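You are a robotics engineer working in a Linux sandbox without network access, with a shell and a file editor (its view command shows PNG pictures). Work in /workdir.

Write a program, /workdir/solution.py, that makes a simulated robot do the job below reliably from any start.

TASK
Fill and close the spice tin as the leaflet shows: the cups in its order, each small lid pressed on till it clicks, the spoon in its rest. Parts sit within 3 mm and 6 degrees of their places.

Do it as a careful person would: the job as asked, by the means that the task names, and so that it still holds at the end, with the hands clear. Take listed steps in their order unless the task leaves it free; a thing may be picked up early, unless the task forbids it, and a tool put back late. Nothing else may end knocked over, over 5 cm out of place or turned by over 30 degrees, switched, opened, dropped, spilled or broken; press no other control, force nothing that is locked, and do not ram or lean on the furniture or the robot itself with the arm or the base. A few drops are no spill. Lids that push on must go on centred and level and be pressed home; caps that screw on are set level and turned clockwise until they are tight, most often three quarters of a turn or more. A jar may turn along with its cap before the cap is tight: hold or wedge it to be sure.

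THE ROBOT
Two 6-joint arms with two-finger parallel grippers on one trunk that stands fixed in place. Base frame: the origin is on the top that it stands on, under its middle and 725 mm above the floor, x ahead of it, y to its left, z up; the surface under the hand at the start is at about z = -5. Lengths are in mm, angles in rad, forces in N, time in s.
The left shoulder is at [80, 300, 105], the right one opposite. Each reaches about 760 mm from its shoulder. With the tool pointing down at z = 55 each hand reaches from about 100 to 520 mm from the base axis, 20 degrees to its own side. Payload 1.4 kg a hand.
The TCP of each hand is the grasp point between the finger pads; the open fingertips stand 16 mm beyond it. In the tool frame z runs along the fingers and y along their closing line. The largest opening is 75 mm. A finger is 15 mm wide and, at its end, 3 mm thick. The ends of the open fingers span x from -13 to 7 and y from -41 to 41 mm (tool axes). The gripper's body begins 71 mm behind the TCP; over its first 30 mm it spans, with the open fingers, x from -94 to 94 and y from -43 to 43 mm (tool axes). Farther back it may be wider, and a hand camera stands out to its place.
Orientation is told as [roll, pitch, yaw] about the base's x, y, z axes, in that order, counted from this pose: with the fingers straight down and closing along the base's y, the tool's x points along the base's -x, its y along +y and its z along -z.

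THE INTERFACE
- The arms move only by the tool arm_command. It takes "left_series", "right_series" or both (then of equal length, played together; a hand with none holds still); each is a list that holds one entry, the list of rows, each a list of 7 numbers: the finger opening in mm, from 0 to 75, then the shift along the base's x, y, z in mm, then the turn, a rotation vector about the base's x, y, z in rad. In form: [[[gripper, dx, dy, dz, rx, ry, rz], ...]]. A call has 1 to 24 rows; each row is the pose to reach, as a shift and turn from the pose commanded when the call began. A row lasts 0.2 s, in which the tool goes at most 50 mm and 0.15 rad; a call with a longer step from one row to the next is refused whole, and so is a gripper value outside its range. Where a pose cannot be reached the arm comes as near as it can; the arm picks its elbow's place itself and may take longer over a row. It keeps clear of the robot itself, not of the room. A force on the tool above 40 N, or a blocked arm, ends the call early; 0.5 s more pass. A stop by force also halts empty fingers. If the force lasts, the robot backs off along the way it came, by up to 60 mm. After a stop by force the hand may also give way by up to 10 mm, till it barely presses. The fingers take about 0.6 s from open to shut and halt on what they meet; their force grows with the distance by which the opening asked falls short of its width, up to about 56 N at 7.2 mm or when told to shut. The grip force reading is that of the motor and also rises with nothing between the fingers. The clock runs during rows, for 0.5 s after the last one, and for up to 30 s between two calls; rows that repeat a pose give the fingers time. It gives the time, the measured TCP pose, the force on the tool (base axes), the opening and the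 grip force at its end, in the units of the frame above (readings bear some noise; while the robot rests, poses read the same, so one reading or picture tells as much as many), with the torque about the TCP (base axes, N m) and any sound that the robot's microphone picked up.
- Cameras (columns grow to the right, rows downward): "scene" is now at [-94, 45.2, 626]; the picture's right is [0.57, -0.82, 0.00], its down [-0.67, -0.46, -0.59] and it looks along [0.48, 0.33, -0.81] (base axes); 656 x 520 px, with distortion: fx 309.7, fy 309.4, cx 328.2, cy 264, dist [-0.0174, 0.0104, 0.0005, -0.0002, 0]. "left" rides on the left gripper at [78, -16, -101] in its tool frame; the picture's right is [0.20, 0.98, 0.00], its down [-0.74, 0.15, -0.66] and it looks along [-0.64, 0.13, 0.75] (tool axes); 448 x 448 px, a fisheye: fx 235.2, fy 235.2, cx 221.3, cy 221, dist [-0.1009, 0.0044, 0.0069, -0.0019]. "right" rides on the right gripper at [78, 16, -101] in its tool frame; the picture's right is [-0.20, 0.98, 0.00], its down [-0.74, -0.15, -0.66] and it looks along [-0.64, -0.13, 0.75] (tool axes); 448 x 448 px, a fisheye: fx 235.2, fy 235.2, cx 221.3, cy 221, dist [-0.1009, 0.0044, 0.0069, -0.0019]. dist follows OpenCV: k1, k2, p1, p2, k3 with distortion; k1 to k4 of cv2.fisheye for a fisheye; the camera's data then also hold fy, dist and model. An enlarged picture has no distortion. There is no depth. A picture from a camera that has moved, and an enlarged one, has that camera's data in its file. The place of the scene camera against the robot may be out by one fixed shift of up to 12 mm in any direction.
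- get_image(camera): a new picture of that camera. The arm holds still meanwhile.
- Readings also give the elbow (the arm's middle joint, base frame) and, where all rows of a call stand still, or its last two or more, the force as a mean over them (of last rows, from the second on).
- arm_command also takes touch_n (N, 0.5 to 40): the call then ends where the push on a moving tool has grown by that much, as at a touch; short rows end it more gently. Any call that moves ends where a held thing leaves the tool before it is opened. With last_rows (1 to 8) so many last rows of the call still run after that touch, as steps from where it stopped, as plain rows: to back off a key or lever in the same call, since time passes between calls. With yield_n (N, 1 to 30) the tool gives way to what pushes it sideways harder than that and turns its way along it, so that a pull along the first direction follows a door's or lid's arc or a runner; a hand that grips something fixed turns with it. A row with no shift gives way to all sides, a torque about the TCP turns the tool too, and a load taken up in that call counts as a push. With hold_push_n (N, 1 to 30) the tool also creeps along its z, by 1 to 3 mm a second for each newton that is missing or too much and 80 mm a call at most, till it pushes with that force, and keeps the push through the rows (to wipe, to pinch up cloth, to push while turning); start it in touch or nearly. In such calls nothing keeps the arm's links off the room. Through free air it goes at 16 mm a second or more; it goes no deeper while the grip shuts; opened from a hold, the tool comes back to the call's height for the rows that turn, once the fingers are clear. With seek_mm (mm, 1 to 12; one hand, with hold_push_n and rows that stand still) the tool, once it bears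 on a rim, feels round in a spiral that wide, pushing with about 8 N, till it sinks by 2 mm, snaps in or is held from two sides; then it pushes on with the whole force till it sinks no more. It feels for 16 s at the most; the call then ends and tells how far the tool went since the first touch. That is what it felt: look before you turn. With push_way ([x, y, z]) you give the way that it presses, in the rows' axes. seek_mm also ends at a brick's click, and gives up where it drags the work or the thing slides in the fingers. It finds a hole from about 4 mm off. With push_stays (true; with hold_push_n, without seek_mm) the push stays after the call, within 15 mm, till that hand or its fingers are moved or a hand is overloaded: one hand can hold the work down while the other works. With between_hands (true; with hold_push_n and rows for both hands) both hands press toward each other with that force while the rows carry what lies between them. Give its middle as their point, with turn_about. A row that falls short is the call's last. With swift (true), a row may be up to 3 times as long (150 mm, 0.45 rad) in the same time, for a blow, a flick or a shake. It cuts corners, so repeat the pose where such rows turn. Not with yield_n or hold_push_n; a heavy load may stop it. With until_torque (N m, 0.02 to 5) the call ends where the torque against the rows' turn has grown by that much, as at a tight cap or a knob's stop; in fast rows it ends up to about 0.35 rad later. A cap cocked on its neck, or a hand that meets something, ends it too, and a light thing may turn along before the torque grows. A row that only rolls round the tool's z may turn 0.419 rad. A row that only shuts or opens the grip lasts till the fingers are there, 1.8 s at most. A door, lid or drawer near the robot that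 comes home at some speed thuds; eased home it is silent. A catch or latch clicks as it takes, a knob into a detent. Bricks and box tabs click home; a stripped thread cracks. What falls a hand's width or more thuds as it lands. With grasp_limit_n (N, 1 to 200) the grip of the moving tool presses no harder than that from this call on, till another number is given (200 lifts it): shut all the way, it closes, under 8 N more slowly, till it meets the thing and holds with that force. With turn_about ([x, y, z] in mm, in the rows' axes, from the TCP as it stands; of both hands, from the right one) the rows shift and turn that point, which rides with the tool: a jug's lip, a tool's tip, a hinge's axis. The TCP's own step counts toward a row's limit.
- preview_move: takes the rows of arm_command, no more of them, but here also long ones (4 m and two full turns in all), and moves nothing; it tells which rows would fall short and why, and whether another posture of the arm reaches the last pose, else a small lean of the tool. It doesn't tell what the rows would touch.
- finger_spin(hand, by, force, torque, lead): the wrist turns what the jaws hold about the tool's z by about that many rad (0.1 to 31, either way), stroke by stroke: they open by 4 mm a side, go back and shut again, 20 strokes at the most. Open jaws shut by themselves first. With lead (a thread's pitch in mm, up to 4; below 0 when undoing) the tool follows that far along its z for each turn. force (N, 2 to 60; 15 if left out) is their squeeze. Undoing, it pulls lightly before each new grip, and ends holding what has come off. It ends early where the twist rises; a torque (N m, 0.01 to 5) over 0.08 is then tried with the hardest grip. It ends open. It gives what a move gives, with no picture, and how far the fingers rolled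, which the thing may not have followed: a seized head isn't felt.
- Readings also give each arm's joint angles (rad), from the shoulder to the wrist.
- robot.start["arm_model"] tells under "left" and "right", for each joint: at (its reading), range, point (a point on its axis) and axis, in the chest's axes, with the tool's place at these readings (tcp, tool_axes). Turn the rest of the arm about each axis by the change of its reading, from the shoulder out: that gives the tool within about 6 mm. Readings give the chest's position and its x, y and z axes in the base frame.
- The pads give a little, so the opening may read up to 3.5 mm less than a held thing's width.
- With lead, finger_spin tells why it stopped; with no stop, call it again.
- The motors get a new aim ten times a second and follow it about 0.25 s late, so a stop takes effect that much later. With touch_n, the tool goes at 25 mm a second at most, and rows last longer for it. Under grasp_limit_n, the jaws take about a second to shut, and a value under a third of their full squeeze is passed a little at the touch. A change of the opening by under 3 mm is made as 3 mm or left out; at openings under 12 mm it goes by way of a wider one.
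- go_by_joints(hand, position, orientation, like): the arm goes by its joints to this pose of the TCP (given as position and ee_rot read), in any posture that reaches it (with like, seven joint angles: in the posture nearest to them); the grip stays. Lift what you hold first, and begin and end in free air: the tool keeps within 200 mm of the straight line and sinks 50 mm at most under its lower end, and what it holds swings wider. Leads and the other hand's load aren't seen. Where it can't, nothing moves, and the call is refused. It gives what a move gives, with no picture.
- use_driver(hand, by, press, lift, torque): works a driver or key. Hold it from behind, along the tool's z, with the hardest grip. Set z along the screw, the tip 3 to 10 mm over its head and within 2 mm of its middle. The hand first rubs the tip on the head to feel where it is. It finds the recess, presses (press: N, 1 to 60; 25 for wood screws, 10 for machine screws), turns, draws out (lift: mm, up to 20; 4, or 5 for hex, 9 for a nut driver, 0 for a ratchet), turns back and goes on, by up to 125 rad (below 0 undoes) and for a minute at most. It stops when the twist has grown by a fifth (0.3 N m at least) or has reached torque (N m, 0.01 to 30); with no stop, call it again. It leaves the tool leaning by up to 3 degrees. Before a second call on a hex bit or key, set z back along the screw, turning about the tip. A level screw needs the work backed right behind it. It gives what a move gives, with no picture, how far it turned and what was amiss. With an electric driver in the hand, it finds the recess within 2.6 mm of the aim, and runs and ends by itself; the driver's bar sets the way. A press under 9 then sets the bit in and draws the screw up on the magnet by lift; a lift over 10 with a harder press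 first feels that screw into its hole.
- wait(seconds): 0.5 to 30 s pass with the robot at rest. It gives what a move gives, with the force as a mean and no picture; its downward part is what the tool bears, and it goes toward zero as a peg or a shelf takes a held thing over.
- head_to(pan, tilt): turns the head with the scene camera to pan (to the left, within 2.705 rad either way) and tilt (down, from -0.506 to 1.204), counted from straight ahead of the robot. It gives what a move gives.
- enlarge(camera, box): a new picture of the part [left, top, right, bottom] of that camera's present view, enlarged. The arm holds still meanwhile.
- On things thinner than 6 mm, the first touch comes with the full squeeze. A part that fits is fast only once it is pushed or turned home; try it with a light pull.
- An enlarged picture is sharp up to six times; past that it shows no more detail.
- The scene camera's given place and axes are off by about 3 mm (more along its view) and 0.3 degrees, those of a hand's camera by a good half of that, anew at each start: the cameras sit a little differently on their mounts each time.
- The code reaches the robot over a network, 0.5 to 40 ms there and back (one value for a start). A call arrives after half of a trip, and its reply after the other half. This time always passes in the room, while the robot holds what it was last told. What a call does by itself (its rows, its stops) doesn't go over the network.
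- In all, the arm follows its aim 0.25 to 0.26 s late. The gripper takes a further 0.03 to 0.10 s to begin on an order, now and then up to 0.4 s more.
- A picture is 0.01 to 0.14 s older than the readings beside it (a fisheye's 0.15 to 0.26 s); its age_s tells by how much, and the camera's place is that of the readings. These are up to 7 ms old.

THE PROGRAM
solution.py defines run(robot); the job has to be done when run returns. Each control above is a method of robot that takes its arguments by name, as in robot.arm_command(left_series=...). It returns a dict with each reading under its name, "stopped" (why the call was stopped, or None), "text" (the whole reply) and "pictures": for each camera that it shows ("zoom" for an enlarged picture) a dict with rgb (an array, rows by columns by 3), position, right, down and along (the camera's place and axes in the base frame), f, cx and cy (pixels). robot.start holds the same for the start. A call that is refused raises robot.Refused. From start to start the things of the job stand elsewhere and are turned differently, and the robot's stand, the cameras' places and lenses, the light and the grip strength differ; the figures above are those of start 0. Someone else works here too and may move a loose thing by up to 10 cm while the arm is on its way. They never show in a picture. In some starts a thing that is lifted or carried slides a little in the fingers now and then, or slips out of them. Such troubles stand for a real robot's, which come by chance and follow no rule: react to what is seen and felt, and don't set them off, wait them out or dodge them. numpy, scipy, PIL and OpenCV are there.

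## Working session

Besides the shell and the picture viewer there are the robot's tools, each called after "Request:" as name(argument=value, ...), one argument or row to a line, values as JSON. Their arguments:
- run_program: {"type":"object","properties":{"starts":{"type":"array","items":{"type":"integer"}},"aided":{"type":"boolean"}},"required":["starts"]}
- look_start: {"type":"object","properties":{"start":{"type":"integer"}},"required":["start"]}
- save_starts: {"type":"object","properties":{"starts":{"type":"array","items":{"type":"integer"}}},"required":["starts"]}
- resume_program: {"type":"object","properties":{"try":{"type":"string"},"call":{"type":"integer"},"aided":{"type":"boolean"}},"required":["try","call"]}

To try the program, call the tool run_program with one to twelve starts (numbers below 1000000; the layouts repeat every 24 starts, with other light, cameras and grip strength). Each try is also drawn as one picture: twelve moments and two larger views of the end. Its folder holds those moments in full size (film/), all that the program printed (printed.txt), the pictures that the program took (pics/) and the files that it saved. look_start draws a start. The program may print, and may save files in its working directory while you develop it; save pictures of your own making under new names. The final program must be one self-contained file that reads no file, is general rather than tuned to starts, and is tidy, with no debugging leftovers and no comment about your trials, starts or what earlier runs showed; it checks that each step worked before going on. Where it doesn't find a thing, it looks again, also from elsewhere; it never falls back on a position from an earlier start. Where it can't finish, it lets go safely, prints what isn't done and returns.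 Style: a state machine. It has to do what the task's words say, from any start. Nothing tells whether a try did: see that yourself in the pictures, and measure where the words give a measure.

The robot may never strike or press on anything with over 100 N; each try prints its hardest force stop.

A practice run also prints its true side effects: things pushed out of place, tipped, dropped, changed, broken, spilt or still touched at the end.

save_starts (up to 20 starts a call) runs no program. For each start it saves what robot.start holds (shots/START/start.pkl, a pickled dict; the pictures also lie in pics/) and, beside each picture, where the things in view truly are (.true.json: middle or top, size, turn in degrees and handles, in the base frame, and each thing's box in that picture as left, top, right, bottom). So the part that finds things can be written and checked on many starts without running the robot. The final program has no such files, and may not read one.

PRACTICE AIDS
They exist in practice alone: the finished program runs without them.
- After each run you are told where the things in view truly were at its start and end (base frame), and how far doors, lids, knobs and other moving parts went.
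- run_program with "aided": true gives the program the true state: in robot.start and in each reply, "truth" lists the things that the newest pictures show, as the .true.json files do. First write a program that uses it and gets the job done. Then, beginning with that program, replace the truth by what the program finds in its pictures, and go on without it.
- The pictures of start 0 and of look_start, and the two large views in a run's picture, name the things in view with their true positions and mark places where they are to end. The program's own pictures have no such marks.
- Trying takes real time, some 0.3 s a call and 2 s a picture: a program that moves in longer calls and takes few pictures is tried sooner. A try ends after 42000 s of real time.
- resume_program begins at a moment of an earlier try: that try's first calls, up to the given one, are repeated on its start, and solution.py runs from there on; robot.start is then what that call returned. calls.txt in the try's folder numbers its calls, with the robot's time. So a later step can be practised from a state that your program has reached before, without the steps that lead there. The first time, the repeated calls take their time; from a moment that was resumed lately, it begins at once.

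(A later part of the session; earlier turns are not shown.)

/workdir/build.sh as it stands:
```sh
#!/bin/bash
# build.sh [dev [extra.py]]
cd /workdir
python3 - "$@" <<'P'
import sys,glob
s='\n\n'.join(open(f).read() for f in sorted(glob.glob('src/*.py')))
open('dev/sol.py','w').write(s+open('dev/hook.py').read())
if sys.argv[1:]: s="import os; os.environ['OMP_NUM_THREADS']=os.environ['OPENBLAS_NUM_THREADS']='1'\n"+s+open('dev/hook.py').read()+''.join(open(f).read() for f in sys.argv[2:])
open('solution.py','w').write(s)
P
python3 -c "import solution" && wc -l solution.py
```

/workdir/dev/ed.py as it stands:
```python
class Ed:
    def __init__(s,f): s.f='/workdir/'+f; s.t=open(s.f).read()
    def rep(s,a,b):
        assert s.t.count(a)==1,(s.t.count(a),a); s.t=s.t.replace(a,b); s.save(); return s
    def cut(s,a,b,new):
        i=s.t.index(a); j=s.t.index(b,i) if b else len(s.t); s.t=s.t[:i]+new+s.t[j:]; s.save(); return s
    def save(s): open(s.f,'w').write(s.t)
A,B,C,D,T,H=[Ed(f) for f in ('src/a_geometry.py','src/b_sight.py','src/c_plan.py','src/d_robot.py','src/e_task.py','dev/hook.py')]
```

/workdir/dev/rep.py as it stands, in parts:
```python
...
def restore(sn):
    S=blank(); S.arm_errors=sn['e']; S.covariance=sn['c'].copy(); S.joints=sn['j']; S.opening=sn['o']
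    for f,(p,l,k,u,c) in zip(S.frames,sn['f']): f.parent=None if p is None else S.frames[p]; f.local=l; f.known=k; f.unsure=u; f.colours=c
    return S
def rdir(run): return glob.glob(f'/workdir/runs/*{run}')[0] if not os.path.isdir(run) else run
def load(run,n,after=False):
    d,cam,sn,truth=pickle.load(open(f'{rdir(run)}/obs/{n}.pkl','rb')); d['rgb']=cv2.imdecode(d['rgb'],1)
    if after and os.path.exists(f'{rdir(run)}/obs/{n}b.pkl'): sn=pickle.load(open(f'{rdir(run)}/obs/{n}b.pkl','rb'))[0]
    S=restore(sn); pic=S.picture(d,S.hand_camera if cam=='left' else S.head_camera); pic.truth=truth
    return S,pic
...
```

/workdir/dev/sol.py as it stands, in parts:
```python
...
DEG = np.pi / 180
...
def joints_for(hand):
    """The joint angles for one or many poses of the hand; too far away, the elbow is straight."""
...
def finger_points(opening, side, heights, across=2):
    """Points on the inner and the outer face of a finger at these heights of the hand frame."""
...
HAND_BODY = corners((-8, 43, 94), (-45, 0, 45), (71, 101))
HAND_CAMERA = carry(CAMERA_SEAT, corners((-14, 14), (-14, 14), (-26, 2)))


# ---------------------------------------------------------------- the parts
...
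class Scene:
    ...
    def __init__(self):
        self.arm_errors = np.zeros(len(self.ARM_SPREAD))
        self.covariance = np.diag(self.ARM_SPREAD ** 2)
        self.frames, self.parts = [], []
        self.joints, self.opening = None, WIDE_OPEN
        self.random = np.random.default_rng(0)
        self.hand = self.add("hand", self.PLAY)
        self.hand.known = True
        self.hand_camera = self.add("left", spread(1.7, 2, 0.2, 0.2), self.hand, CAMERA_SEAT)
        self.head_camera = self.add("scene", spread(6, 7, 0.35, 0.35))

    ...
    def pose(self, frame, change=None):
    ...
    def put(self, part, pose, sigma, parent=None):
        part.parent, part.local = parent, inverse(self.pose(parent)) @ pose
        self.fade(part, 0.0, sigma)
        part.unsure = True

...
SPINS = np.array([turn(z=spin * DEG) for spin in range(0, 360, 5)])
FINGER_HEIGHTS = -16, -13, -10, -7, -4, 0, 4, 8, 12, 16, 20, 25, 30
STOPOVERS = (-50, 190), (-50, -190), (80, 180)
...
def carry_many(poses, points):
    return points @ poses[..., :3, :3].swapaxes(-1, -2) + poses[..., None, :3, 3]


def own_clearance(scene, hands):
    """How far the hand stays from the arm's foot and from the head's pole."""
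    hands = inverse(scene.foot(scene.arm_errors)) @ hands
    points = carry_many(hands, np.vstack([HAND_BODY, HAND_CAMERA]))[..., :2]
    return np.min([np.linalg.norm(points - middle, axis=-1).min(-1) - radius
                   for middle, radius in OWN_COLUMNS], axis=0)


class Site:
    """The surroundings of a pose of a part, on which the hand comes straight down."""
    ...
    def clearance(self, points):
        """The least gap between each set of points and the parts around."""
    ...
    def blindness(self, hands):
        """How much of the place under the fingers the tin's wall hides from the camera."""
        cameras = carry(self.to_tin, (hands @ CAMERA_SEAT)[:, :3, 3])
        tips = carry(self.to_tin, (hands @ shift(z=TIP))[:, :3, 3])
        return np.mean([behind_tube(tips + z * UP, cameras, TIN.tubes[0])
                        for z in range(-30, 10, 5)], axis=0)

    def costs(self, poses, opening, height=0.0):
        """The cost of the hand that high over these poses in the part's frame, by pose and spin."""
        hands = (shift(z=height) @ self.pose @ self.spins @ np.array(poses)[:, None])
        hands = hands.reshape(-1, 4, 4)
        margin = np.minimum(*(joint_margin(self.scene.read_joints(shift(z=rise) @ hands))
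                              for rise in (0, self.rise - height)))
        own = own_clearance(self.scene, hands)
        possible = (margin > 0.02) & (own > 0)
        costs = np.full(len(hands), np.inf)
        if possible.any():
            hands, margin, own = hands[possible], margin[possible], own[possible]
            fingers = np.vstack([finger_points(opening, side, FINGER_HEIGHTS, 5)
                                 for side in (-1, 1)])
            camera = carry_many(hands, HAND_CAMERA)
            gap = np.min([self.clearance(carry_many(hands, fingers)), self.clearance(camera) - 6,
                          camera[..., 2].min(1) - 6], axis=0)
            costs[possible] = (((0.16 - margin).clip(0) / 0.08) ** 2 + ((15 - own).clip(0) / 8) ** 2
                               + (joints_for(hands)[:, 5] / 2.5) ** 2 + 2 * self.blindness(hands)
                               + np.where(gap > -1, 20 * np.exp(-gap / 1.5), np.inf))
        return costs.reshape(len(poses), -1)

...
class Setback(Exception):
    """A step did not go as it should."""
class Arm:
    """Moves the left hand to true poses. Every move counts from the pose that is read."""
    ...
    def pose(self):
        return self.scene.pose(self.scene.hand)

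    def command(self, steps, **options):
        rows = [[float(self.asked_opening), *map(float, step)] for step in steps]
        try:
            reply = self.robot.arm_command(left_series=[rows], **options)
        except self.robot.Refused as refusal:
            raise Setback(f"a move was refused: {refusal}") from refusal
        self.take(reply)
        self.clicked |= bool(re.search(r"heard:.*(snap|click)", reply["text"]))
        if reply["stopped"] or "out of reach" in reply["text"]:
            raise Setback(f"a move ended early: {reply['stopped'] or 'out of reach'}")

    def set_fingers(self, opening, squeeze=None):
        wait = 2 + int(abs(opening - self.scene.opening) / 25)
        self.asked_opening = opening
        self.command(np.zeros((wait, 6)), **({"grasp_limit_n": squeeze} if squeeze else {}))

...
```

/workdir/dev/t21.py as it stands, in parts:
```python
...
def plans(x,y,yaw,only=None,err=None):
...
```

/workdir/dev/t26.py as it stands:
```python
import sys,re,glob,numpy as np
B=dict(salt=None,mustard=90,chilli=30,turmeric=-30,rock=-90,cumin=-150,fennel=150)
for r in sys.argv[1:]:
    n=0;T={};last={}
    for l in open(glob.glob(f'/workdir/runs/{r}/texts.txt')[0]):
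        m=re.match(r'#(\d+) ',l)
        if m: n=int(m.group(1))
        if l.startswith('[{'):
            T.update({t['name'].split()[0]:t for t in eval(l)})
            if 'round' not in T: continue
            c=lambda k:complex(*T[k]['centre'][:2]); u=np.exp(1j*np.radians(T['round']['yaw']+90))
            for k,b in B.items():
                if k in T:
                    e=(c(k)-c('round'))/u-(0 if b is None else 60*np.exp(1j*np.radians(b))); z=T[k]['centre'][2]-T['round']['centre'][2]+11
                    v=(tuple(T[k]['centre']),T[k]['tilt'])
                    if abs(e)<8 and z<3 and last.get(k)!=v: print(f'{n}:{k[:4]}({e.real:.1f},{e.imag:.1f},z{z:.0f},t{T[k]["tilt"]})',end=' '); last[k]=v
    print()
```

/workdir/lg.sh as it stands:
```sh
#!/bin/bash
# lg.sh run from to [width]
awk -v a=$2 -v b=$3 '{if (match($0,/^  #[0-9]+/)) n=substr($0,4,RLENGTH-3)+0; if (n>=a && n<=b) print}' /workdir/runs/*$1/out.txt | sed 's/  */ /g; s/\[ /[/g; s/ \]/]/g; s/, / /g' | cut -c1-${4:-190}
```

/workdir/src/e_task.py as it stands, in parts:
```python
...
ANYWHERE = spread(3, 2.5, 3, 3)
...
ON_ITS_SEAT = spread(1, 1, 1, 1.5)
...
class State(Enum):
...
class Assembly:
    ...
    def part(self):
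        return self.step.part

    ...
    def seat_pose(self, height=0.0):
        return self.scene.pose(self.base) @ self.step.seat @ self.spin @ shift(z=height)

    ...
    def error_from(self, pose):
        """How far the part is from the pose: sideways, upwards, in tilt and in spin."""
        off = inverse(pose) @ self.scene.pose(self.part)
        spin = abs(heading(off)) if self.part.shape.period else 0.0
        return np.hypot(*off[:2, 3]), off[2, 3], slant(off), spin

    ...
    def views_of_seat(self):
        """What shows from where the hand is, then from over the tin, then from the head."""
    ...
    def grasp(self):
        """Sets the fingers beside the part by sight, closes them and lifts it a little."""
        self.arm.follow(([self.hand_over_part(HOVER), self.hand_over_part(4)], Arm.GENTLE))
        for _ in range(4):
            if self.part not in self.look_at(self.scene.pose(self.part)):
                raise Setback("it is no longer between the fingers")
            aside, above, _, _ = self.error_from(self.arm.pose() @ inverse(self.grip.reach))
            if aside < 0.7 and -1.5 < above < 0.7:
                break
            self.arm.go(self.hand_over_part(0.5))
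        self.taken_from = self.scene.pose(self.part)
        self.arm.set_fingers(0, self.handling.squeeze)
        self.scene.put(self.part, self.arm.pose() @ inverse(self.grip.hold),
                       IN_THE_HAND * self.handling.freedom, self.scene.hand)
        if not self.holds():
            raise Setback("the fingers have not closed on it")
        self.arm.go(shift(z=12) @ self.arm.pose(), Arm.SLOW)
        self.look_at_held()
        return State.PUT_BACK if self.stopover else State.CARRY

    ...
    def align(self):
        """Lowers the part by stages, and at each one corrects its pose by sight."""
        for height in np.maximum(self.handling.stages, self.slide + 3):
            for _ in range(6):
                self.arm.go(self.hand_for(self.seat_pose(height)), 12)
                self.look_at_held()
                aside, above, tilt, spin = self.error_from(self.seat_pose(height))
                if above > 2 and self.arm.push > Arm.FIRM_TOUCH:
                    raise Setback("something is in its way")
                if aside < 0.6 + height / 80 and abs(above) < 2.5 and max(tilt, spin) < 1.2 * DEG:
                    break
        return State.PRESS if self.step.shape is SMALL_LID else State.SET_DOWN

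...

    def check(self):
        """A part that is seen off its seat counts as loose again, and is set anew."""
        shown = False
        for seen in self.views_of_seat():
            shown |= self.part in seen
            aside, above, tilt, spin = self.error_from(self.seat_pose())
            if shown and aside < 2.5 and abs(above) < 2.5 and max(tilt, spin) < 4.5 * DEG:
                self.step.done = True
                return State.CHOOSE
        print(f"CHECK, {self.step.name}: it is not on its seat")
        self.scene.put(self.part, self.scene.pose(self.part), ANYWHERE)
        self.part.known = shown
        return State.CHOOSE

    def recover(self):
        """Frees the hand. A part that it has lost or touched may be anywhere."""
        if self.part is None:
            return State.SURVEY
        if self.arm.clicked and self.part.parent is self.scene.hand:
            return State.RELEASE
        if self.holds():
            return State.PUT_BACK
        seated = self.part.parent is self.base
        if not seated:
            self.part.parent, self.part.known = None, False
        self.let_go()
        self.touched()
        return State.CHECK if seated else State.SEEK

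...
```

```bash
cd /workdir; ./lg.sh 020_start30 526 556 200; ./lg.sh 020_start30 62 78; ./lg.sh 020_start30 172 192
```

```text
 #526 t678 3r g60 [-0.2 1.4 2. 0.2 0.3 0.1] p [316.1 751.5 33.9] F [-0.6 -3.4 -1.1] o 59.8 
 #527 L S:83 hand[-1.4 0.5 -1.3 -5.1 0.4 -8.6]
 #528 t679 3r g60 [-0.6 -1. -1.3 -0.1 0.4 -0.] p [316.3 750.9 33.1] F [-1.8 -2.5 -0.5] o 59.8 
 #529 L S:85 hand[-0.5 0.6 -0.2 -4.9 0. -8.6]
 #530 t680 3r g60 [-0.4 -0.9 0.1 0.1 0. 0.1] p [316.3 750.5 32.3] F [1.1 1.0 1.7] o 59.8 
 #531 t685 4r g0 [0. 0. 0. 0. 0. 0.] p [315.5 750.5 32.6] F [0.9 0.8 0.5] o 11.0 
 #532 t686 5r g0 [0.2 -0.4 12. 0. -0. 0.] p [315.3 748.9 42.9] F [-0.5 -0.2 -0.7] o 11.0 
 #533 L S:88 seat[132. 427. -57.2 -0.1 0.2 100.3] hand[0. -0.2 0.6 0. 0. 0.1]
PUT_BACK spoon cpu144
 #534 t692 22r g0 [-30.1 -213.8 91.8 2.6 -0.7 119.7] p [283.9 534.2 135.7] F [3.3 1.7 1.8] o 11.0 
 #535 t694 10r g0 [-7.6 -16.1 -94.8 7.4 -1.1 8.8] p [277.3 519.0 42.5] F [0.2 0.4 1.2] o 11.0 
 #536 t696 5r g0 [0. 0.3 -12.5 0.1 0.3 0.1] p [277.6 518.4 30.7] F [-1.8 -0.3 3.8] o 11.0 
 #537 t697 2r g19 [0. 0. 0. 0. 0. 0.] p [277.1 519.0 30.0] F [0.5 -0.5 2.0] o 19.1 
 #538 t699 9r g19 [0.2 -0.9 48.1 -0. -0. -0.] p [276.8 519.5 75.1] F [0.5 0.6 -0.9] o 19.1 
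SEEK spoon cpu144
 #539 L B:97 S:83 hand[-22. 0.6 -36.9 -0.5 0.4 0.2]
 #540 S B:93 hand[-22. 0.6 -36.9 -0.5 0.4 0.1]
CHOOSE cpu144
APPROACH spoon cpu144
 #541 t704 22r g60 [-5.1 0.4 62.2 -41.2 29.9 -113.7] p [272.0 519.6 139.2] F [1.1 0.8 -0.9] o 59.8 
 #542 t708 15r g60 [-3.7 3.7 -69.1 -10.8 0.9 -55.9] p [267.6 523.4 70.8] F [-0.2 -0.8 0.0] o 59.8 
 #543 L S:94 hand[-0.8 0.4 -39. 1.5 0.1 0.2]
 plan lean 0 tip [31.4 0. 2.] open 60 yaw -46 skew 0
GRASP spoon cpu145
 #544 t710 5r g60 [-0.3 1.5 -35. 1.2 -1. 0.2] p [268.6 524.3 38.7] F [1.0 3.3 13.1] o 59.8 
 #545 L S:85 hand[-0.8 -1.2 -7.2 -0.3 0.5 0.2]
 #546 t711 3r g60 [-1.2 -0. -6.7 0.1 0.5 0.2] p [266.9 522.4 35.2] F [1.9 5.2 26.6] o 59.6 
 #547 L S:81 hand[-1.5 -0.8 -4.7 0.4 0.7 0.2]
 #548 t712 3r g60 [-1.5 0.7 -4.2 0.8 0.2 0.2] p [266.1 522.0 32.8] F [2.0 6.5 34.4] o 59.3 
 #549 L S:87 hand[-0.7 -1.4 -7.9 0.5 1.5 -0.2]
 #550 t713 3r g60 [-1.2 -0.2 -7.3 1.4 0.6 -0.1] p [267.9 522.1 38.0] F [-0.8 1.7 17.7] o 59.6 ['stopped in row 2 (left hand): the force on the tool passed its limit at 57 N (the readings']
GRASP spoon: a move ended early: stopped in row 2 (left hand): the force on the tool passed its limit at 57 N (the readings are from after the stop); the commanded pose is now the measured one
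RECOVER spoon cpu145
 #551 t714 2r g64 [0. 0. 0. 0. 0. 0.] p [268.5 522.8 38.5] F [1.3 3.9 18.8] o 63.2 
 #552 t716 9r g64 [0.3 -0.9 48.2 0. -0. -0.] p [266.5 519.4 78.7] F [0.0 -0.1 -1.5] o 63.7 
SEEK spoon cpu145
 #553 L 
 #553 search 0.6s S[245.8 541.4 0.1 134.7]
 #554 S B:94 hand[-1.9 2.6 -47.4 1.9 0.6 0.1]
CHOOSE cpu146
APPROACH spoon cpu146
 #555 t720 12r g60 [1.9 4.1 -11.1 1.8 -1. 0.1] p [268.4 525.8 70.0] F [0.1 0.4 0.9] o 59.6 
 #556 L S:97 hand[-0.1 -4.5 -38.1 0.8 0.2 0.1]
 plan lean 0 tip [31.4 0. 2.] open 60 yaw -45 skew 0
GRASP spoon cpu146
 #62 L c0:79 c1:87 c2:89 c4:87 c6:93 hand[-2.9 -0.7 -4.2 -0.1 -0.2 0.]
 #63 t101 3r g75 [-0.1 -0.8 -4.6 0. -0.2 -0.] p [188.7 507.9 41.7] F [0.9 0.0 1.0] o 75.0 
 #64 L c0:72 c1:86 c2:86 c4:86 c6:95 hand[-0.1 -0.6 -0. -0.1 0.1 0.]
 #65 t102 3r g75 [0.3 -0.6 0.4 -0.2 0. -0.1] p [188.5 507.1 41.6] F [0.9 1.1 0.5] o 75.0 
 #66 L c0:75 c1:84 c2:85 c4:86 c6:98 hand[0.6 -0.3 -0.3 -0.1 0.1 0.]
 #67 t105 5r g0 [0. 0. 0. 0. 0. 0.] p [189.0 507.0 41.6] F [0.4 0.4 -0.4] o 57.5 
 #68 t106 5r g0 [0.2 -0.3 12.1 0. -0. 0.] p [188.5 506.1 54.1] F [-0.9 -2.4 -2.4] o 57.5 
 #69 L c0:78 c1:88 c3:83 c4:72 c6:91 c2:81 seat[-84.1 101.2 7.7 -0.6 0.1 -24.3] hand[0.5 0.2 -0.5 -0.1 0.4 0.]
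CARRY mustard cup cpu35
 #70 t108 16r g0 [98. -111.9 66. 2.4 -5.5 48.2] p [191.3 503.6 119.6] F [-0.3 1.0 0.2] o 47.1 ['stopped in row 6 (left hand): the held thing left the tool; the commanded pose is now the ']
CARRY mustard cup: a move ended early: stopped in row 6 (left hand): the held thing left the tool; the commanded pose is now the measured one
 aim cost 0.3 yaw 84 slide 0 gap 8.9 own 98 margin 0.41
RECOVER mustard cup cpu36
 #71 t109 2r g62 [0. 0. 0. 0. 0. 0.] p [191.2 503.6 119.4] F [0.9 0.3 0.1] o 62.1 
 #72 t112 9r g62 [0.6 -1.3 47.9 0. -0. 0.] p [192.1 502.9 167.1] F [0.2 -0.6 -1.2] o 62.1 
SEEK mustard cup cpu36
 #73 L T:71 c0:84 c1:75 c3:90 c4:68 c6:82 S:67 
 #73 search 1.0s c2[196.5 526.9 -0.1 0.]
 #74 S T:78 c5:78 hand[-50.3 19.2 -115.3 0. 0.2 -0.6]
CHOOSE cpu37
APPROACH mustard cup cpu37
 #75 t124 11r g75 [0. 21. -88. 1.4 -1.2 24.5] p [191.5 522.5 80.2] F [-0.5 0.3 -0.3] o 75.0 
 #76 L c0:94 c1:78 c2:80 c3:98 c4:76 c6:87 hand[-16.3 -0.5 -33. 0.1 0.1 0.3]
 plan lean 28 tip [-2.5 0. 16.1] open 75.0 yaw 60 skew 0
GRASP mustard cup cpu45
 #77 t126 5r g75 [0.5 1.6 -32.9 -0.1 -0. 0.3] p [192.2 524.1 48.1] F [-0.7 -0.2 1.5] o 75.0 
 #78 L c0:88 c1:85 c2:74 c3:94 c4:84 c6:90 hand[-2.3 0.6 -4.3 -0.1 -0. 0.]
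 #172 t261 4r g0 [-2.5 -5.3 -6.7 0.3 0.2 -0.] p [274.8 290.1 86.9] F [1.6 1.0 -0.2] o 57.0 
 #173 L T:69 c2:66 c3:75 c4:69 l0:99 l5:98 c1:76 seat[-1.9 -0.7 37.3 -0.4 -0. 0.] hand[0.7 0.1 1.4 0. 0.3 0.]
 #174 t263 3r g0 [1.6 0.9 0.8 0.4 0. -0.] p [276.4 291.0 87.4] F [-1.9 0.9 -2.1] o 57.0 
 #175 L T:74 c3:72 c4:69 l0:99 l5:99 c1:76 c2:58 seat[-0.1 0.6 37.9 0. 0.2 -0.1] hand[0.7 0.1 1.4 0. 0.3 0.]
 #176 t265 6r g0 [-0.1 -0.2 -24.9 -0. -0.2 0.1] p [276.6 290.5 63.8] F [0.7 0.5 0.3] o 57.0 
 #177 L T:74 c3:70 c4:70 l0:98 l5:100 c1:73 c2:66 c5:70 seat[-0. -0.4 14.5 0.3 0.1 0.3] hand[0.7 0. 1.5 0.2 0.3 0.]
SET_DOWN rock salt cup cpu79
 #178 t266 4r g0 [-0.2 0.8 -4.6 -0.3 -0. -0.3] p [277.1 292.4 59.0] F [-0.5 -0.5 0.3] o 57.0 
 #179 L T:76 c3:68 c4:77 c5:68 l0:98 l5:100 c1:72 c2:55 seat[0.6 0.4 9.9 0.1 0. -0.3] hand[0.6 -0. 1.6 0.5 0.4 0.]
RELEASE rock salt cup cpu79
 #180 t268 2r g62 [0. 0. 0. 0. 0. 0.] p [277.1 292.1 58.6] F [0.9 0.0 0.2] o 62.1 
 #181 t270 9r g62 [0. -0.3 48.1 -0. -0. -0.] p [276.3 291.2 106.2] F [-0.3 0.5 -1.1] o 62.1 
CHECK rock salt cup cpu79
 #182 L T:69 c0:72 c3:70 l0:97 l5:99 c4:60 c1:64 c2:62 MISS c5 seat[2.3 2. -4.5 -1. 0.6 -0.3]
 #183 t274 14r g62 [39.2 -7. 32.1 2.6 1.1 -68.1] p [317.1 283.0 137.9] F [0.7 0.1 0.0] o 62.1 
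 #184 L c2:79 c3:87 c4:78 c5:72 l0:94 B:81 T:63 c1:84 seat[2.9 1.6 -1.2 2.2 -3.2 -0.2]
 #185 t278 16r g62 [-178. 310.7 6.7 4.9 -4.9 78.6] p [137.1 594.3 145.1] F [-0.6 -1.4 -0.5] o 62.1 
 #186 S T:74 c0:93 c1:83 c2:93 c3:92 c4:91 c5:89 l0:100 l1:100 l5:100 seat[2.2 1.7 -1.1 2.3 -2.2 -0.6]
CHECK rock salt cup: it is not on its seat
CHOOSE cpu80
APPROACH rock salt cup cpu80
 #187 t291 22r g62 [147.8 -253.9 -34.5 -11.8 -10.7 -155.4] p [286.3 340.9 111.0] F [0.2 1.3 -1.4] o 62.1 
 #188 t294 8r g62 [-10.1 -44.8 -24.3 -5.1 -3.8 -25.9] p [275.2 296.6 86.3] F [-0.7 -0.3 1.0] o 62.1 
 #189 L c2:92 c3:93 c4:77 c5:79 l2:70 B:83 T:69 c1:73 l1:70 l6:59 MISS l4 hand[-14.3 -2. -31.9 -1.1 -2.1 0.5]
 plan lean 28 tip [3.5 -0. 26.1] open 62 yaw -106 skew 0
GRASP rock salt cup cpu89
 #190 t296 5r g62 [-1.3 -0.3 -31.4 -1.6 1.8 -0.1] p [274.1 296.0 56.2] F [0.6 -0.7 0.3] o 62.1 
 #191 L T:73 c1:81 c3:99 c4:76 c5:85 B:76 l6:59 l2:65 l4:56 hand[-2.9 -0.9 -4.4 -0.2 -0.3 0.6]
 #192 t297 3r g62 [-0.7 0.8 -4.8 -0.1 0.5 0.4] p [274.0 296.4 51.0] F [-0.3 -0.3 1.7] o 62.1 
```

```bash
cd /workdir/dev; export OMP_NUM_THREADS=1; ls ../runs/020_start30/film | head -20; python3 rep.py 3 448 020_start30:179a 020_start30:182a 020_start30:182r 020_start30:184a 020_start30:186a 020_start30:189a; python3 t26.py 020_start30 020_start26
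```

```text
00_0s.png
01_19s.png
02_68s.png
03_98s.png
04_131s.png
05_171s.png
06_245s.png
07_309s.png
08_392s.png
09_486s.png
10_675s.png
11_779s.png
55:salt(0.0,0.0,z0,t0) 99:must(-0.3,0.3,z0,t0) 131:chil(-0.8,-0.5,z0,t0) 153:turm(-0.5,-0.8,z0,t0) 182:rock(1.2,0.8,z0,t0) 196:turm(0.5,-0.7,z0,t0) 213:rock(0.3,-0.3,z0,t0) 238:cumi(-0.1,-0.6,z0,t0) 267:fenn(-0.4,-0.3,z0,t0) 284:salt(-1.0,-0.1,z0,t0) 325:must(-1.2,-0.8,z0,t0) 375:turm(-0.4,-1.8,z0,t0) 380:turm(0.6,-1.7,z0,t0) 382:turm(0.5,-0.7,z0,t1) 385:turm(0.5,-0.7,z0,t0) 409:rock(1.3,-0.2,z0,t0) 416:rock(0.3,-0.3,z1,t0) 419:rock(-0.7,-0.4,z0,t0) 438:cumi(0.9,-0.5,z0,t0) 445:cumi(-0.1,-0.6,z0,t0) 549:fenn(-0.3,-1.3,z0,t0) 553:turm(0.6,-1.7,z0,t0) 564:salt(-1.0,-0.1,z0,t0) 564:must(-1.2,-0.8,z0,t0) 564:turm(-0.5,-0.8,z0,t0) 564:rock(-0.7,-0.4,z0,t0) 564:cumi(-0.1,-0.6,z0,t0) 571:chil(-0.8,-0.5,z0,t0) 575:salt(0.0,0.0,z0,t0) 575:chil(-0.9,0.5,z0,t0) 575:turm(0.5,-0.7,z0,t0) 575:rock(0.3,-0.3,z0,t0) 575:cumi(0.9,-0.5,z0,t0) 575:fenn(-0.4,-0.3,z0,t0) 580:must(-0.2,-0.7,z0,t0) 586:salt(-1.0,-0.1,z0,t0) 586:chil(-0.8,-0.5,z0,t0) 586:turm(0.6,-1.7,z0,t0) 586:fenn(-0.3,-1.3,z0,t0) 593:salt(-0.1,1.0,z0,t0) 593:cumi(0.9,-0.5,z0,t0) 597:salt(-1.0,-0.1,z0,t0) 597:must(-0.2,-0.7,z0,t0) 597:rock(0.3,-0.3,z0,t0) 604:fenn(-0.3,-1.3,z0,t0) 608:chil(-0.3,-0.4,z0,t0) 608:turm(-0.0,-1.6,z0,t0) 608:rock(-0.7,-0.3,z0,t0) 608:cumi(0.3,0.4,z0,t0) 
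51:salt(0.0,0.0,z0,t0) 73:must(-0.6,0.4,z0,t0) 100:chil(-1.7,1.1,z0,t0) 126:turm(0.9,1.1,z0,t0) 148:rock(1.4,0.8,z0,t0) 196:cumi(0.7,-1.3,z0,t0) 220:fenn(-0.7,-2.1,z0,t0) 237:salt(1.2,-0.7,z0,t0) 244:salt(-1.0,-0.2,z0,t1) 247:salt(-1.0,-0.2,z0,t0) 350:rock(0.4,0.6,z0,t0) 379:cumi(1.7,-1.1,z0,t0) 
```

View /workdir/pics/a.png

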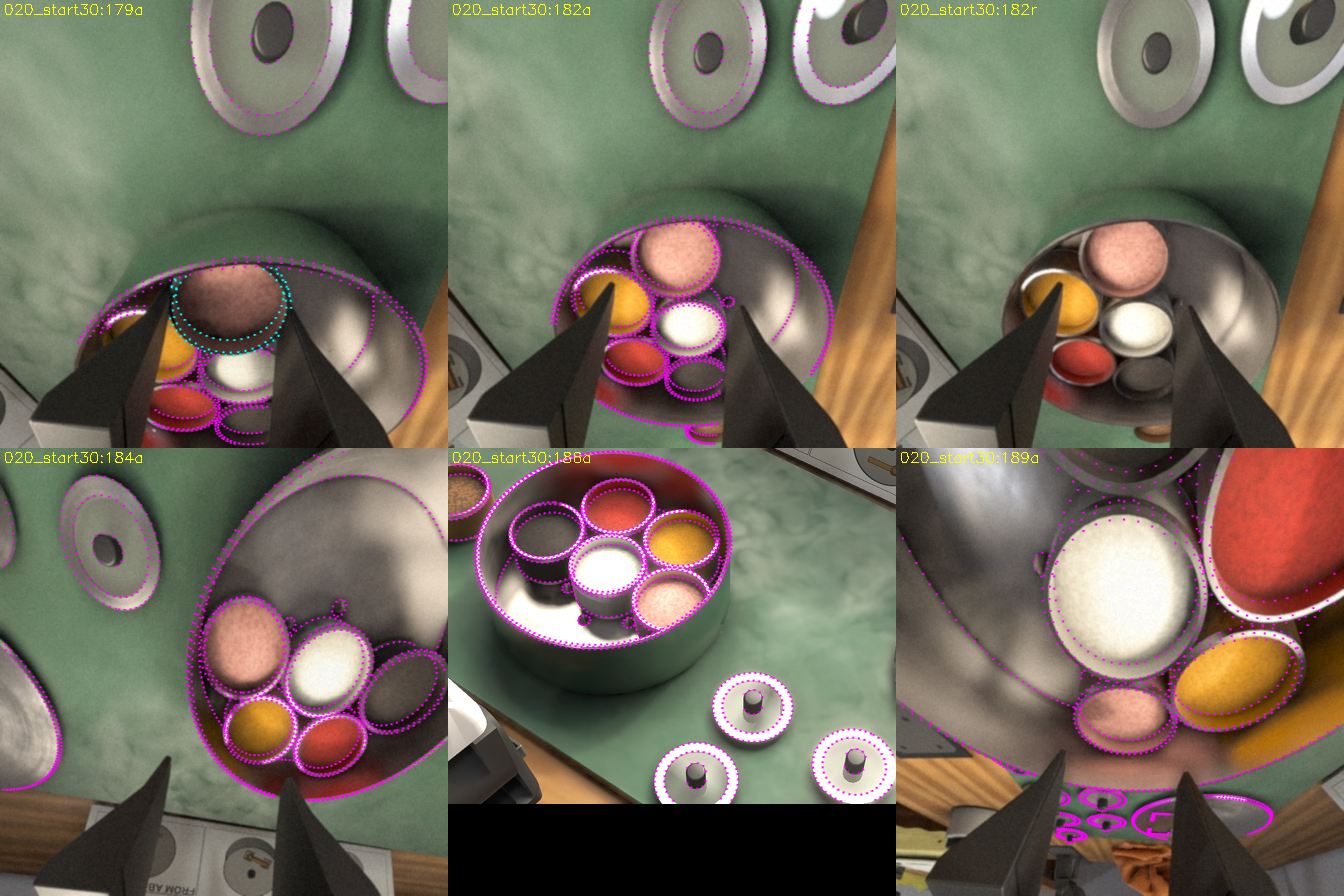

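```bash
cd /workdir; ./lg.sh 020_start26 466 490 170; cd dev; export OMP_NUM_THREADS=1; python3 rep.py 3 448 020_start30:549r 020_start30:554r 020_start26:474a
```

```text
 #466 L S:90 hand[-3.3 -0.5 -39.5 1.6 -0.1 -0.1]
 plan lean 5 tip [31.4 0. 2.4] open 60 yaw -52 skew 0
GRASP spoon cpu131
 #467 t636 5r g60 [0.4 0.7 -35.5 0.9 -1.3 0.] p [320.6 474.6 30.9] F [-1.1 0.3 1.7] o 59.5 
 #468 L S:77 hand[-0. -0.7 -3.2 -0.8 0.5 0.2]
 #469 t638 3r g60 [-0.2 -0.5 -2.8 -0.1 1. 0.1] p [320.0 473.5 29.5] F [1.7 1.8 6.7] o 59.4 
 #470 L S:78 hand[0.4 0.2 -2. 0. 0.1 0.3]
 #471 t639 3r g60 [0.5 -0.3 -1.5 0. 0. 0.3] p [319.9 473.3 29.0] F [-1.5 0.6 8.4] o 59.5 
 #472 L S:76 hand[0.3 0.3 -1.6 -0.1 0.1 0.3]
 #473 t640 3r g60 [0.6 -0.1 -1.1 0. 0.2 0.3] p [320.1 472.9 28.8] F [-4.2 3.2 12.7] o 59.4 
 #474 L S:74 hand[0.2 0.4 -1.5 -0.3 0.2 0.3]
 #475 t645 4r g0 [0. 0. 0. 0. 0. 0.] p [321.7 472.7 25.2] F [0.7 0.0 1.1] o 11.3 
 #476 t646 5r g0 [0.1 -0.1 12. -0. -0. 0.] p [321.7 472.9 36.0] F [1.2 -1.1 -1.2] o 11.3 
 #477 L S:88 seat[47.5 213.3 -57.6 3. 0.1 -128.7] hand[-0.2 0.2 2.3 -0. -0.5 0.2]
CARRY spoon cpu132
 #478 t651 22r g0 [-43.6 -148.2 90.7 -2.9 -4.2 117.2] p [279.3 324.8 128.3] F [2.2 0.7 1.0] o 11.3 
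 #479 t653 5r g0 [-8.3 -10.3 0.1 0.3 -1. 11.3] p [270.7 314.1 128.4] F [1.2 0.4 0.5] o 11.3 
 #480 L B:83 S:80 seat[6.3 2. 38.2 -0.3 0.1 -0.5] hand[-0.4 -0. 2.7 -0. -0.4 -0.]
 #481 t655 7r g0 [-1.6 -0.4 -24. 0.2 -0.1 0.5] p [268.0 313.1 104.4] F [0.5 -0.2 0.5] o 11.3 
 #482 L B:79 S:81 seat[3.6 0.6 14.5 -0.1 0.4 -0.1] hand[-0.5 -0.2 3. -0.1 -0.3 -0.2]
 aim cost 21.0 yaw 78 slide 0 gap -0.1 own 73 margin 0.21
ALIGN spoon cpu132
 #483 t656 4r g0 [-3.8 -0.6 -6.4 0.1 -0.4 0.1] p [264.6 312.5 97.8] F [1.5 0.6 -0.3] o 11.3 
 #484 L B:77 S:83 seat[0.3 -0.1 7.8 -0.1 0. -0.2] hand[-0.7 -0.3 3.2 -0.1 -0.3 -0.3]
SET_DOWN spoon cpu132
 #485 t658 5r g0 [-0.4 0.1 -8.9 0.1 -0. 0.2] p [264.0 312.4 90.2] F [0.9 0.0 8.4] o 11.3 
 #486 L B:82 S:83 seat[-0.4 0.5 -0. 0.2 -1. -0.6] hand[-0.7 -0.3 3.4 -0.2 -0.3 -0.3]
RELEASE spoon cpu132
 #487 t660 2r g19 [0. 0. 0. 0. 0. 0.] p [264.1 312.4 90.7] F [0.8 0.0 -0.2] o 19.2 
 #488 t662 9r g19 [0.1 -0.1 48. -0. -0. -0.] p [264.4 313.4 136.4] F [0.2 -1.5 -0.9] o 19.2 
CHECK spoon cpu132
 #489 L B:81 S:86 seat[-0.2 0.5 0.2 -0. -1.3 -0.9]
CHOOSE cpu133
WITHDRAW spoon cpu133
 #490 t666 14r g19 [-132. 291.1 6. 3.6 3.1 -3.2] p [132.1 604.2 141.7] F [-0.1 1.6 1.0] o 19.2 
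 colours [40. 10. 14.] [27. 3. 1.] [45. 15. 10.] [52. -9. 27.] [54. 11. 50.] [70. 3. 2.] [41. 38. 27.] arm [-0.1 0.8 0.4 0.9 -1.8 -0.8 3.7 -8.6 -8. 0.1 -1.2 0. 0.3 0.2 0.
The tin is filled and closed.
```

View /workdir/pics/a.png

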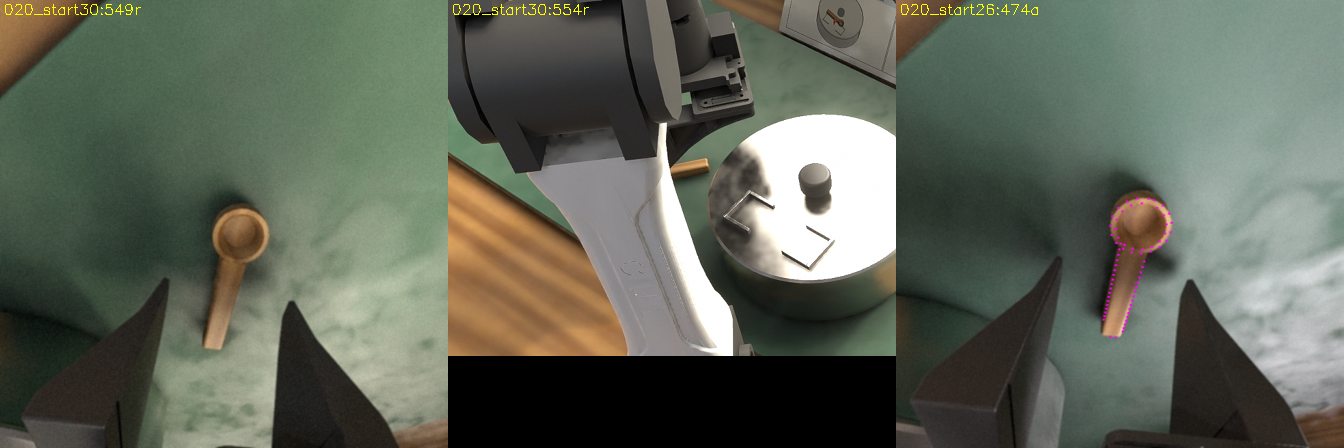

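```bash
cd /workdir/dev; cat > e31.py <<'E'
from ed import *
C.rep('''FINGER_HEIGHTS = -16, -13, -10, -7, -4, 0, 4, 8, 12, 16, 20, 25, 30''','''FINGER_HEIGHTS = -16, -13, -10, -7, -4, 0, 4, 8, 12, 16, 20, 25, 30, 36, 42, 48, 55, 62''')
C.rep('''            camera = carry_many(hands, HAND_CAMERA)
            gap = np.min([self.clearance(carry_many(hands, fingers)), self.clearance(camera) - 6,
                          camera[..., 2].min(1) - 6], axis=0)
            costs[possible] = (((0.16 - margin).clip(0) / 0.08) ** 2 + ((15 - own).clip(0) / 8) ** 2
                               + (joints_for(hands)[:, 5] / 2.5) ** 2 + 2 * self.blindness(hands)
                               + np.where(gap > -1, 20 * np.exp(-gap / 1.5), np.inf))''','''            bulk = carry_many(hands, HAND_BULK)
            gap = np.min([self.clearance(carry_many(hands, fingers)), self.clearance(bulk) - 6,
                          bulk[..., 2].min(1) - 6], axis=0)
            costs[possible] = (((0.16 - margin).clip(0) / 0.08) ** 2 + ((15 - own).clip(0) / 8) ** 2
                               + (joints_for(hands)[:, 5] / 2.5) ** 2 + 2 * self.blindness(hands)
                               + np.where(gap > -1, 20 * np.exp(-gap / 1.5), np.inf)
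                               + 6 * sum(likeness(hands, bump) for bump in self.scene.bumps))''')
C.rep('''    points = carry_many(hands, np.vstack([HAND_BODY, HAND_CAMERA]))[..., :2]''','''    points = carry_many(hands, HAND_BULK)[..., :2]''')
C.rep('''def own_clearance(''','''def likeness(hands, other):
    """1 for a pose of the hand that is the other one, falling to 0 for those far from it."""
    apart = np.linalg.norm(carry_many(hands - other, HAND_BULK), axis=-1).mean(-1)
    return np.exp(-(apart / 40) ** 2)


def own_clearance(''')
A.rep('''(-26, 2)))
''','''(-26, 2)))
HAND_BULK = np.vstack([HAND_BODY, HAND_CAMERA])
''')
B.rep('''        self.frames, self.parts = [], []
''','''        self.frames, self.parts = [], []
        self.bumps = []    # the poses in which the hand has met something
''')
D.rep('''        if reply["stopped"] or "out of reach" in reply["text"]:''','''        if "force" in (reply["stopped"] or ""):
            self.bump()
        if reply["stopped"] or "out of reach" in reply["text"]:''')
D.rep('''    def set_fingers(''','''    def bump(self):
        self.scene.bumps.append(self.pose())
        raise Setback("something is in the way")

    def set_fingers(''')
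T.rep('''                    raise Setback("something is in its way")''','''                    self.arm.bump()''')
T.rep('''            if aside < 0.7 and -1.5 < above < 0.7:
                break
''','''            if above < -2 and self.arm.push > Arm.FIRM_TOUCH:
                self.arm.bump()
            if (aside < 0.7 and -1.5 < above < 0.7) or self.arm.push > Arm.FIRM_TOUCH:
                break
''')
T.cut('''    def check(self):''','''    def recover(self):''','''    def check(self):
        """A part that no view shows on its seat counts as loose again, and is set anew."""
        released = found = self.scene.pose(self.part)
        for seen in self.views_of_seat():
            if self.part in seen:
                found = self.scene.pose(self.part)
                aside, above, tilt, spin = self.error_from(self.seat_pose())
                if aside < 2.5 and abs(above) < 2.5 and max(tilt, spin) < 4.5 * DEG:
                    self.step.done = True
                    return State.CHOOSE
            self.scene.put(self.part, released, ON_ITS_SEAT, self.base)
        print(f"CHECK, {self.step.name}: it is not on its seat")
        self.scene.put(self.part, found, ANYWHERE)
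        self.part.known = found is not released
        return State.CHOOSE

''')
E
python3 e31.py; cd ..; ./build.sh dev; cd dev; cat rep.py | head -40; cat t21.py; cat > t27.py <<'E'
from rep import *
for run,n in (('020_start30',545),('020_start30',549),('020_start26',468),('020_start26',470),('020_start26',474)):
    S=restore(pickle.load(open(f'{rdir(run)}/obs/{n}b.pkl','rb'))[0]); sp=S.parts[-1]; site=Site(S,sp,S.pose(sp)); h=S.pose(S.hand)[None]
    print(run,n,[round(site.clearance(carry_many(h,np.vstack([finger_points(60,s,hs,k) for s in (-1,1)])))[0],1) for hs,k in ((FINGER_HEIGHTS,5),(range(-16,70),30))], site.clearance(carry_many(h,HAND_BULK)))
E
OMP_NUM_THREADS=1 python3 t27.py
```

```text
1660 solution.py
import os; os.environ['OMP_NUM_THREADS']=os.environ['OPENBLAS_NUM_THREADS']='1'
import sys,glob; sys.path.insert(0,'/workdir/dev')
from sol import *
import geo
def blank():
    S=Scene(); t=S.add_part('tin',TIN)
    for n,s in enumerate(leaflet(t)): S.add_part(f'part {n}',s.shape)
    return S
def restore(sn):
    S=blank(); S.arm_errors=sn['e']; S.covariance=sn['c'].copy(); S.joints=sn['j']; S.opening=sn['o']
    for f,(p,l,k,u,c) in zip(S.frames,sn['f']): f.parent=None if p is None else S.frames[p]; f.local=l; f.known=k; f.unsure=u; f.colours=c
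    return S
def rdir(run): return glob.glob(f'/workdir/runs/*{run}')[0] if not os.path.isdir(run) else run
def load(run,n,after=False):
    d,cam,sn,truth=pickle.load(open(f'{rdir(run)}/obs/{n}.pkl','rb')); d['rgb']=cv2.imdecode(d['rgb'],1)
    if after and os.path.exists(f'{rdir(run)}/obs/{n}b.pkl'): sn=pickle.load(open(f'{rdir(run)}/obs/{n}b.pkl','rb'))[0]
    S=restore(sn); pic=S.picture(d,S.hand_camera if cam=='left' else S.head_camera); pic.truth=truth
    return S,pic
def overlay(S,pic,s=1.0,draw=True):
    im=cv2.resize(pic.rgb,None,fx=s,fy=s,interpolation=cv2.INTER_CUBIC)
    for p in S.known_parts() if draw else ():
        t=S.trace(pic,p)
        if len(t.points): geo.draw(im,S.projection(pic,p,t,None)[0][::2],(0,255,255) if p.parent is S.hand else (255,0,255),s)
    return im
if __name__=='__main__':
    # rep.py cols size run:n[a|r] ...   a = after fit, r = raw
    ims=[]
    for a in sys.argv[3:]:
        if ':' in a: run,a=a.split(':')
        S,pic=load(run,int(a.strip('ar')),'a' in a); im=overlay(S,pic,int(sys.argv[2])/pic.size[0],'r' not in a); cv2.putText(im,run+':'+a,(3,14),0,.5,(255,255,0)); ims.append(im)
    geo.sheet(ims,int(sys.argv[1]))
from rep import *
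def make(x,y,yaw,err=None):
    A=Assembly.__new__(Assembly); S=A.scene=blank(); A.tin=S.parts[0]; A.steps=leaflet(A.tin); A.spin=np.eye(4)
    if err is not None: S.arm_errors=err
    S.joints=np.array([0,.4,1.3,1.3,1.57,0]); M=shift(x,y)@turn(z=yaw*DEG); K=dict(geo.KIT,spoon=(12,405))
    names=['tin','white','black','red','yellow','pink','brown','green']+sorted([k for k in K if k[0]=='l'],key=lambda k:np.hypot(*K[k]))+['big','spoon']
    for p,k in zip(S.parts,names):
        p.local=M@shift(*K[k]); p.known=True
        if p.shape is SPOON: p.local=p.local@shift(29)
    return A
def plans(x,y,yaw,only=None,err=None):
    A=make(x,y,yaw,err)
    for i,(st,p) in enumerate(zip(A.steps,A.scene.parts[1:])):
        A.step=st; st.part=p
        if only is None or i in only:
            t=time.time(); pl,so=plan_route(Site(A.scene,p,p.local),A.target())
            if so:
                print('   stopover',round(pl.cost,1),'lean',round(slant(pl.hold)/DEG),'skew %.0f'%(wrapped(heading(pl.reach)-heading(pl.hold))/DEG),six(so.pose)); p.local=so.pose; pl=plan_grip(so,A.target())
            print(x,y,yaw,i,*(['NONE'] if pl is None else ['%.1f'%pl.cost,'lean',round(slant(pl.hold)/DEG),carry(turn(z=-heading(pl.hold))@pl.hold,TIP*UP)[::2].round(),'skew %.0f'%((heading(pl.reach)-heading(pl.hold))/DEG) if i==15 else '',*describe(A,pl.hold),'src %.2f'%joint_margin(A.scene.read_joints(shift(z=48)@p.local@pl.reach))]),'%.0fs'%(time.time()-t))
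        p.parent,p.local=st.on.part,st.seat
if __name__=='__main__':
    for L in ((268,364,-1),(286,302,-12),(375,360,-8)): plans(*L,only=range(1,7))
020_start30 545 [np.float64(3.0), np.float64(0.9)] [99.]
020_start30 549 [np.float64(-1.0), np.float64(-2.4)] [99.]
020_start26 468 [np.float64(4.1), np.float64(1.8)] [99.]
020_start26 470 [np.float64(3.3), np.float64(1.2)] [99.]
020_start26 474 [np.float64(3.0), np.float64(0.9)] [99.]
```

```bash
cd /workdir/dev; cat > e32.py <<'E'
from ed import *
C.rep('''FINGER_HEIGHTS = -16, -13, -10, -7, -4, 0, 4, 8, 12, 16, 20, 25, 30, 36, 42, 48, 55, 62''','''FINGER_END, FINGER_ROOT = (-16, -13, -10, -7, -4, 0, 4, 8, 12, 16, 20, 25, 30, 36), (43, 50, 60, 70)''')
C.rep('''            fingers = np.vstack([finger_points(opening, side, FINGER_HEIGHTS, 5)
                                 for side in (-1, 1)])
            bulk = carry_many(hands, HAND_BULK)
            gap = np.min([self.clearance(carry_many(hands, fingers)), self.clearance(bulk) - 6,''','''            ends, roots = (np.vstack([finger_points(opening, side, heights, 5) for side in (-1, 1)])
                           for heights in (FINGER_END, FINGER_ROOT))
            bulk = carry_many(hands, np.vstack([roots, HAND_BULK]))
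            gap = np.min([self.clearance(carry_many(hands, ends)), self.clearance(bulk) - 6,''')
E
python3 e32.py; cd ..; ./build.sh dev; cd dev; export OMP_NUM_THREADS=1; (python3 -c "
from t21 import *
plans(281,346,-6)" > /tmp/a.txt &  python3 -c "
from t21 import *
plans(375,360,-8)" > /tmp/b.txt; wait); cat /tmp/a.txt /tmp/b.txt
```

```text
1660 solution.py
281 346 -6 0 1.3 lean 4 [ 1. 14.]  cost 0.0 yaw 14 slide 0 gap 26.6 own 31 margin 0.34 src 0.24 9s
281 346 -6 1 2.2 lean 28 [-3. 16.]  cost 0.3 yaw 84 slide 0 gap 8.2 own 102 margin 0.45 src 0.73 9s
281 346 -6 2 4.5 lean 32 [ 1. 24.]  cost 1.7 yaw 9 slide 4 gap 3.7 own 47 margin 0.81 src 0.84 7s
281 346 -6 3 4.6 lean 32 [ 1. 24.]  cost 1.8 yaw -51 slide 4 gap 3.7 own 102 margin 0.52 src 0.90 10s
281 346 -6 4 5.1 lean 0 [ 1. 24.]  cost 2.5 yaw 64 slide 7 gap 4.5 own 91 margin 0.24 src 0.20 11s
281 346 -6 5 9.8 lean 4 [-1. 24.]  cost 7.2 yaw 39 slide 13 gap 3.1 own 18 margin 0.25 src 0.40 9s
281 346 -6 6 8.2 lean 8 [-5. 25.]  cost 5.1 yaw -36 slide 10 gap 4.8 own 56 margin 0.25 src 0.23 8s
281 346 -6 7 0.1 lean 8 [-1. 10.]  cost 0.0 yaw 14 slide 0 gap 13.7 own 21 margin 0.42 src 0.49 0s
281 346 -6 8 0.1 lean 8 [-1. 10.]  cost 0.1 yaw -6 slide 0 gap 13.5 own 53 margin 0.41 src 0.39 0s
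281 346 -6 9 0.1 lean 12 [-1. 10.]  cost 0.0 yaw 24 slide 0 gap 10.1 own 77 margin 0.49 src 0.61 0s
281 346 -6 10 0.2 lean 12 [-1. 10.]  cost 0.1 yaw -16 slide 0 gap 8.4 own 58 margin 0.49 src 0.56 0s
281 346 -6 11 0.0 lean 8 [-1. 10.]  cost 0.0 yaw 9 slide 0 gap 12.2 own 20 margin 0.41 src 0.53 0s
281 346 -6 12 0.1 lean 4 [-1. 10.]  cost 0.1 yaw 39 slide 0 gap 12.8 own 18 margin 0.30 src 0.48 0s
281 346 -6 13 0.1 lean 8 [-1. 10.]  cost 0.1 yaw 49 slide 0 gap 13.6 own 17 margin 0.37 src 0.48 0s
281 346 -6 14 0.1 lean 15 [-1. 16.]  cost 0.0 yaw -16 slide 0 gap 72.8 own 17 margin 0.46 src 0.54 0s
   stopover 3.6 lean 30 skew 10 [211.4 162.3   0.    0.    0.   34. ]
281 346 -6 15 3.4 lean 0 [31.  2.] skew 0 cost 2.9 yaw 84 slide 0 gap 3.0 own 54 margin 0.19 src 0.42 8s
375 360 -8 0 1.4 lean 12 [ 2. 15.]  cost 0.0 yaw 12 slide 0 gap 32.4 own 111 margin 0.47 src 0.20 8s
375 360 -8 1 2.2 lean 28 [-3. 16.]  cost 0.3 yaw 82 slide 0 gap 8.2 own 197 margin 0.46 src 0.91 9s
375 360 -8 2 4.5 lean 32 [ 1. 24.]  cost 1.7 yaw 7 slide 4 gap 3.7 own 142 margin 0.86 src 0.39 6s
375 360 -8 3 4.6 lean 32 [ 1. 24.]  cost 1.8 yaw -53 slide 4 gap 3.7 own 193 margin 0.52 src 0.98 10s
375 360 -8 4 5.7 lean 0 [ 1. 24.]  cost 2.5 yaw 62 slide 7 gap 4.5 own 184 margin 0.22 src 0.14 11s
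375 360 -8 5 5.0 lean 0 [ 1. 24.]  cost 2.4 yaw 2 slide 7 gap 4.5 own 75 margin 0.24 src 0.15 11s
375 360 -8 6 10.0 lean 24 [ 2. 26.]  cost 7.1 yaw -38 slide 10 gap 3.2 own 127 margin 0.43 src 0.30 9s
375 360 -8 7 0.1 lean 8 [-1. 10.]  cost 0.0 yaw 12 slide 0 gap 13.7 own 115 margin 0.40 src 0.54 0s
375 360 -8 8 0.1 lean 8 [-1. 10.]  cost 0.1 yaw -8 slide 0 gap 13.5 own 144 margin 0.37 src 0.53 0s
375 360 -8 9 0.1 lean 12 [-1. 10.]  cost 0.0 yaw 22 slide 0 gap 10.1 own 171 margin 0.42 src 0.61 0s
375 360 -8 10 0.1 lean 8 [-1. 10.]  cost 0.1 yaw 52 slide 0 gap 13.5 own 221 margin 0.31 src 0.55 0s
375 360 -8 11 0.0 lean 8 [-1. 10.]  cost 0.0 yaw -8 slide 0 gap 13.5 own 101 margin 0.41 src 0.49 0s
375 360 -8 12 0.1 lean 4 [-1. 10.]  cost 0.0 yaw -13 slide 0 gap 12.6 own 65 margin 0.36 src 0.46 0s
375 360 -8 13 0.0 lean 8 [-1. 10.]  cost 0.0 yaw 37 slide 0 gap 12.2 own 92 margin 0.42 src 0.47 0s
375 360 -8 14 0.0 lean 15 [-1. 16.]  cost 0.0 yaw -8 slide 0 gap 72.8 own 104 margin 0.51 src 0.40 0s
   stopover 6.0 lean 45 skew 20 [351.9 555.1   0.    0.    0.  -28. ]
375 360 -8 15 3.6 lean 0 [31.  2.] skew 0 cost 2.9 yaw 82 slide 0 gap 3.0 own 149 margin 0.22 src 0.32 8s
```

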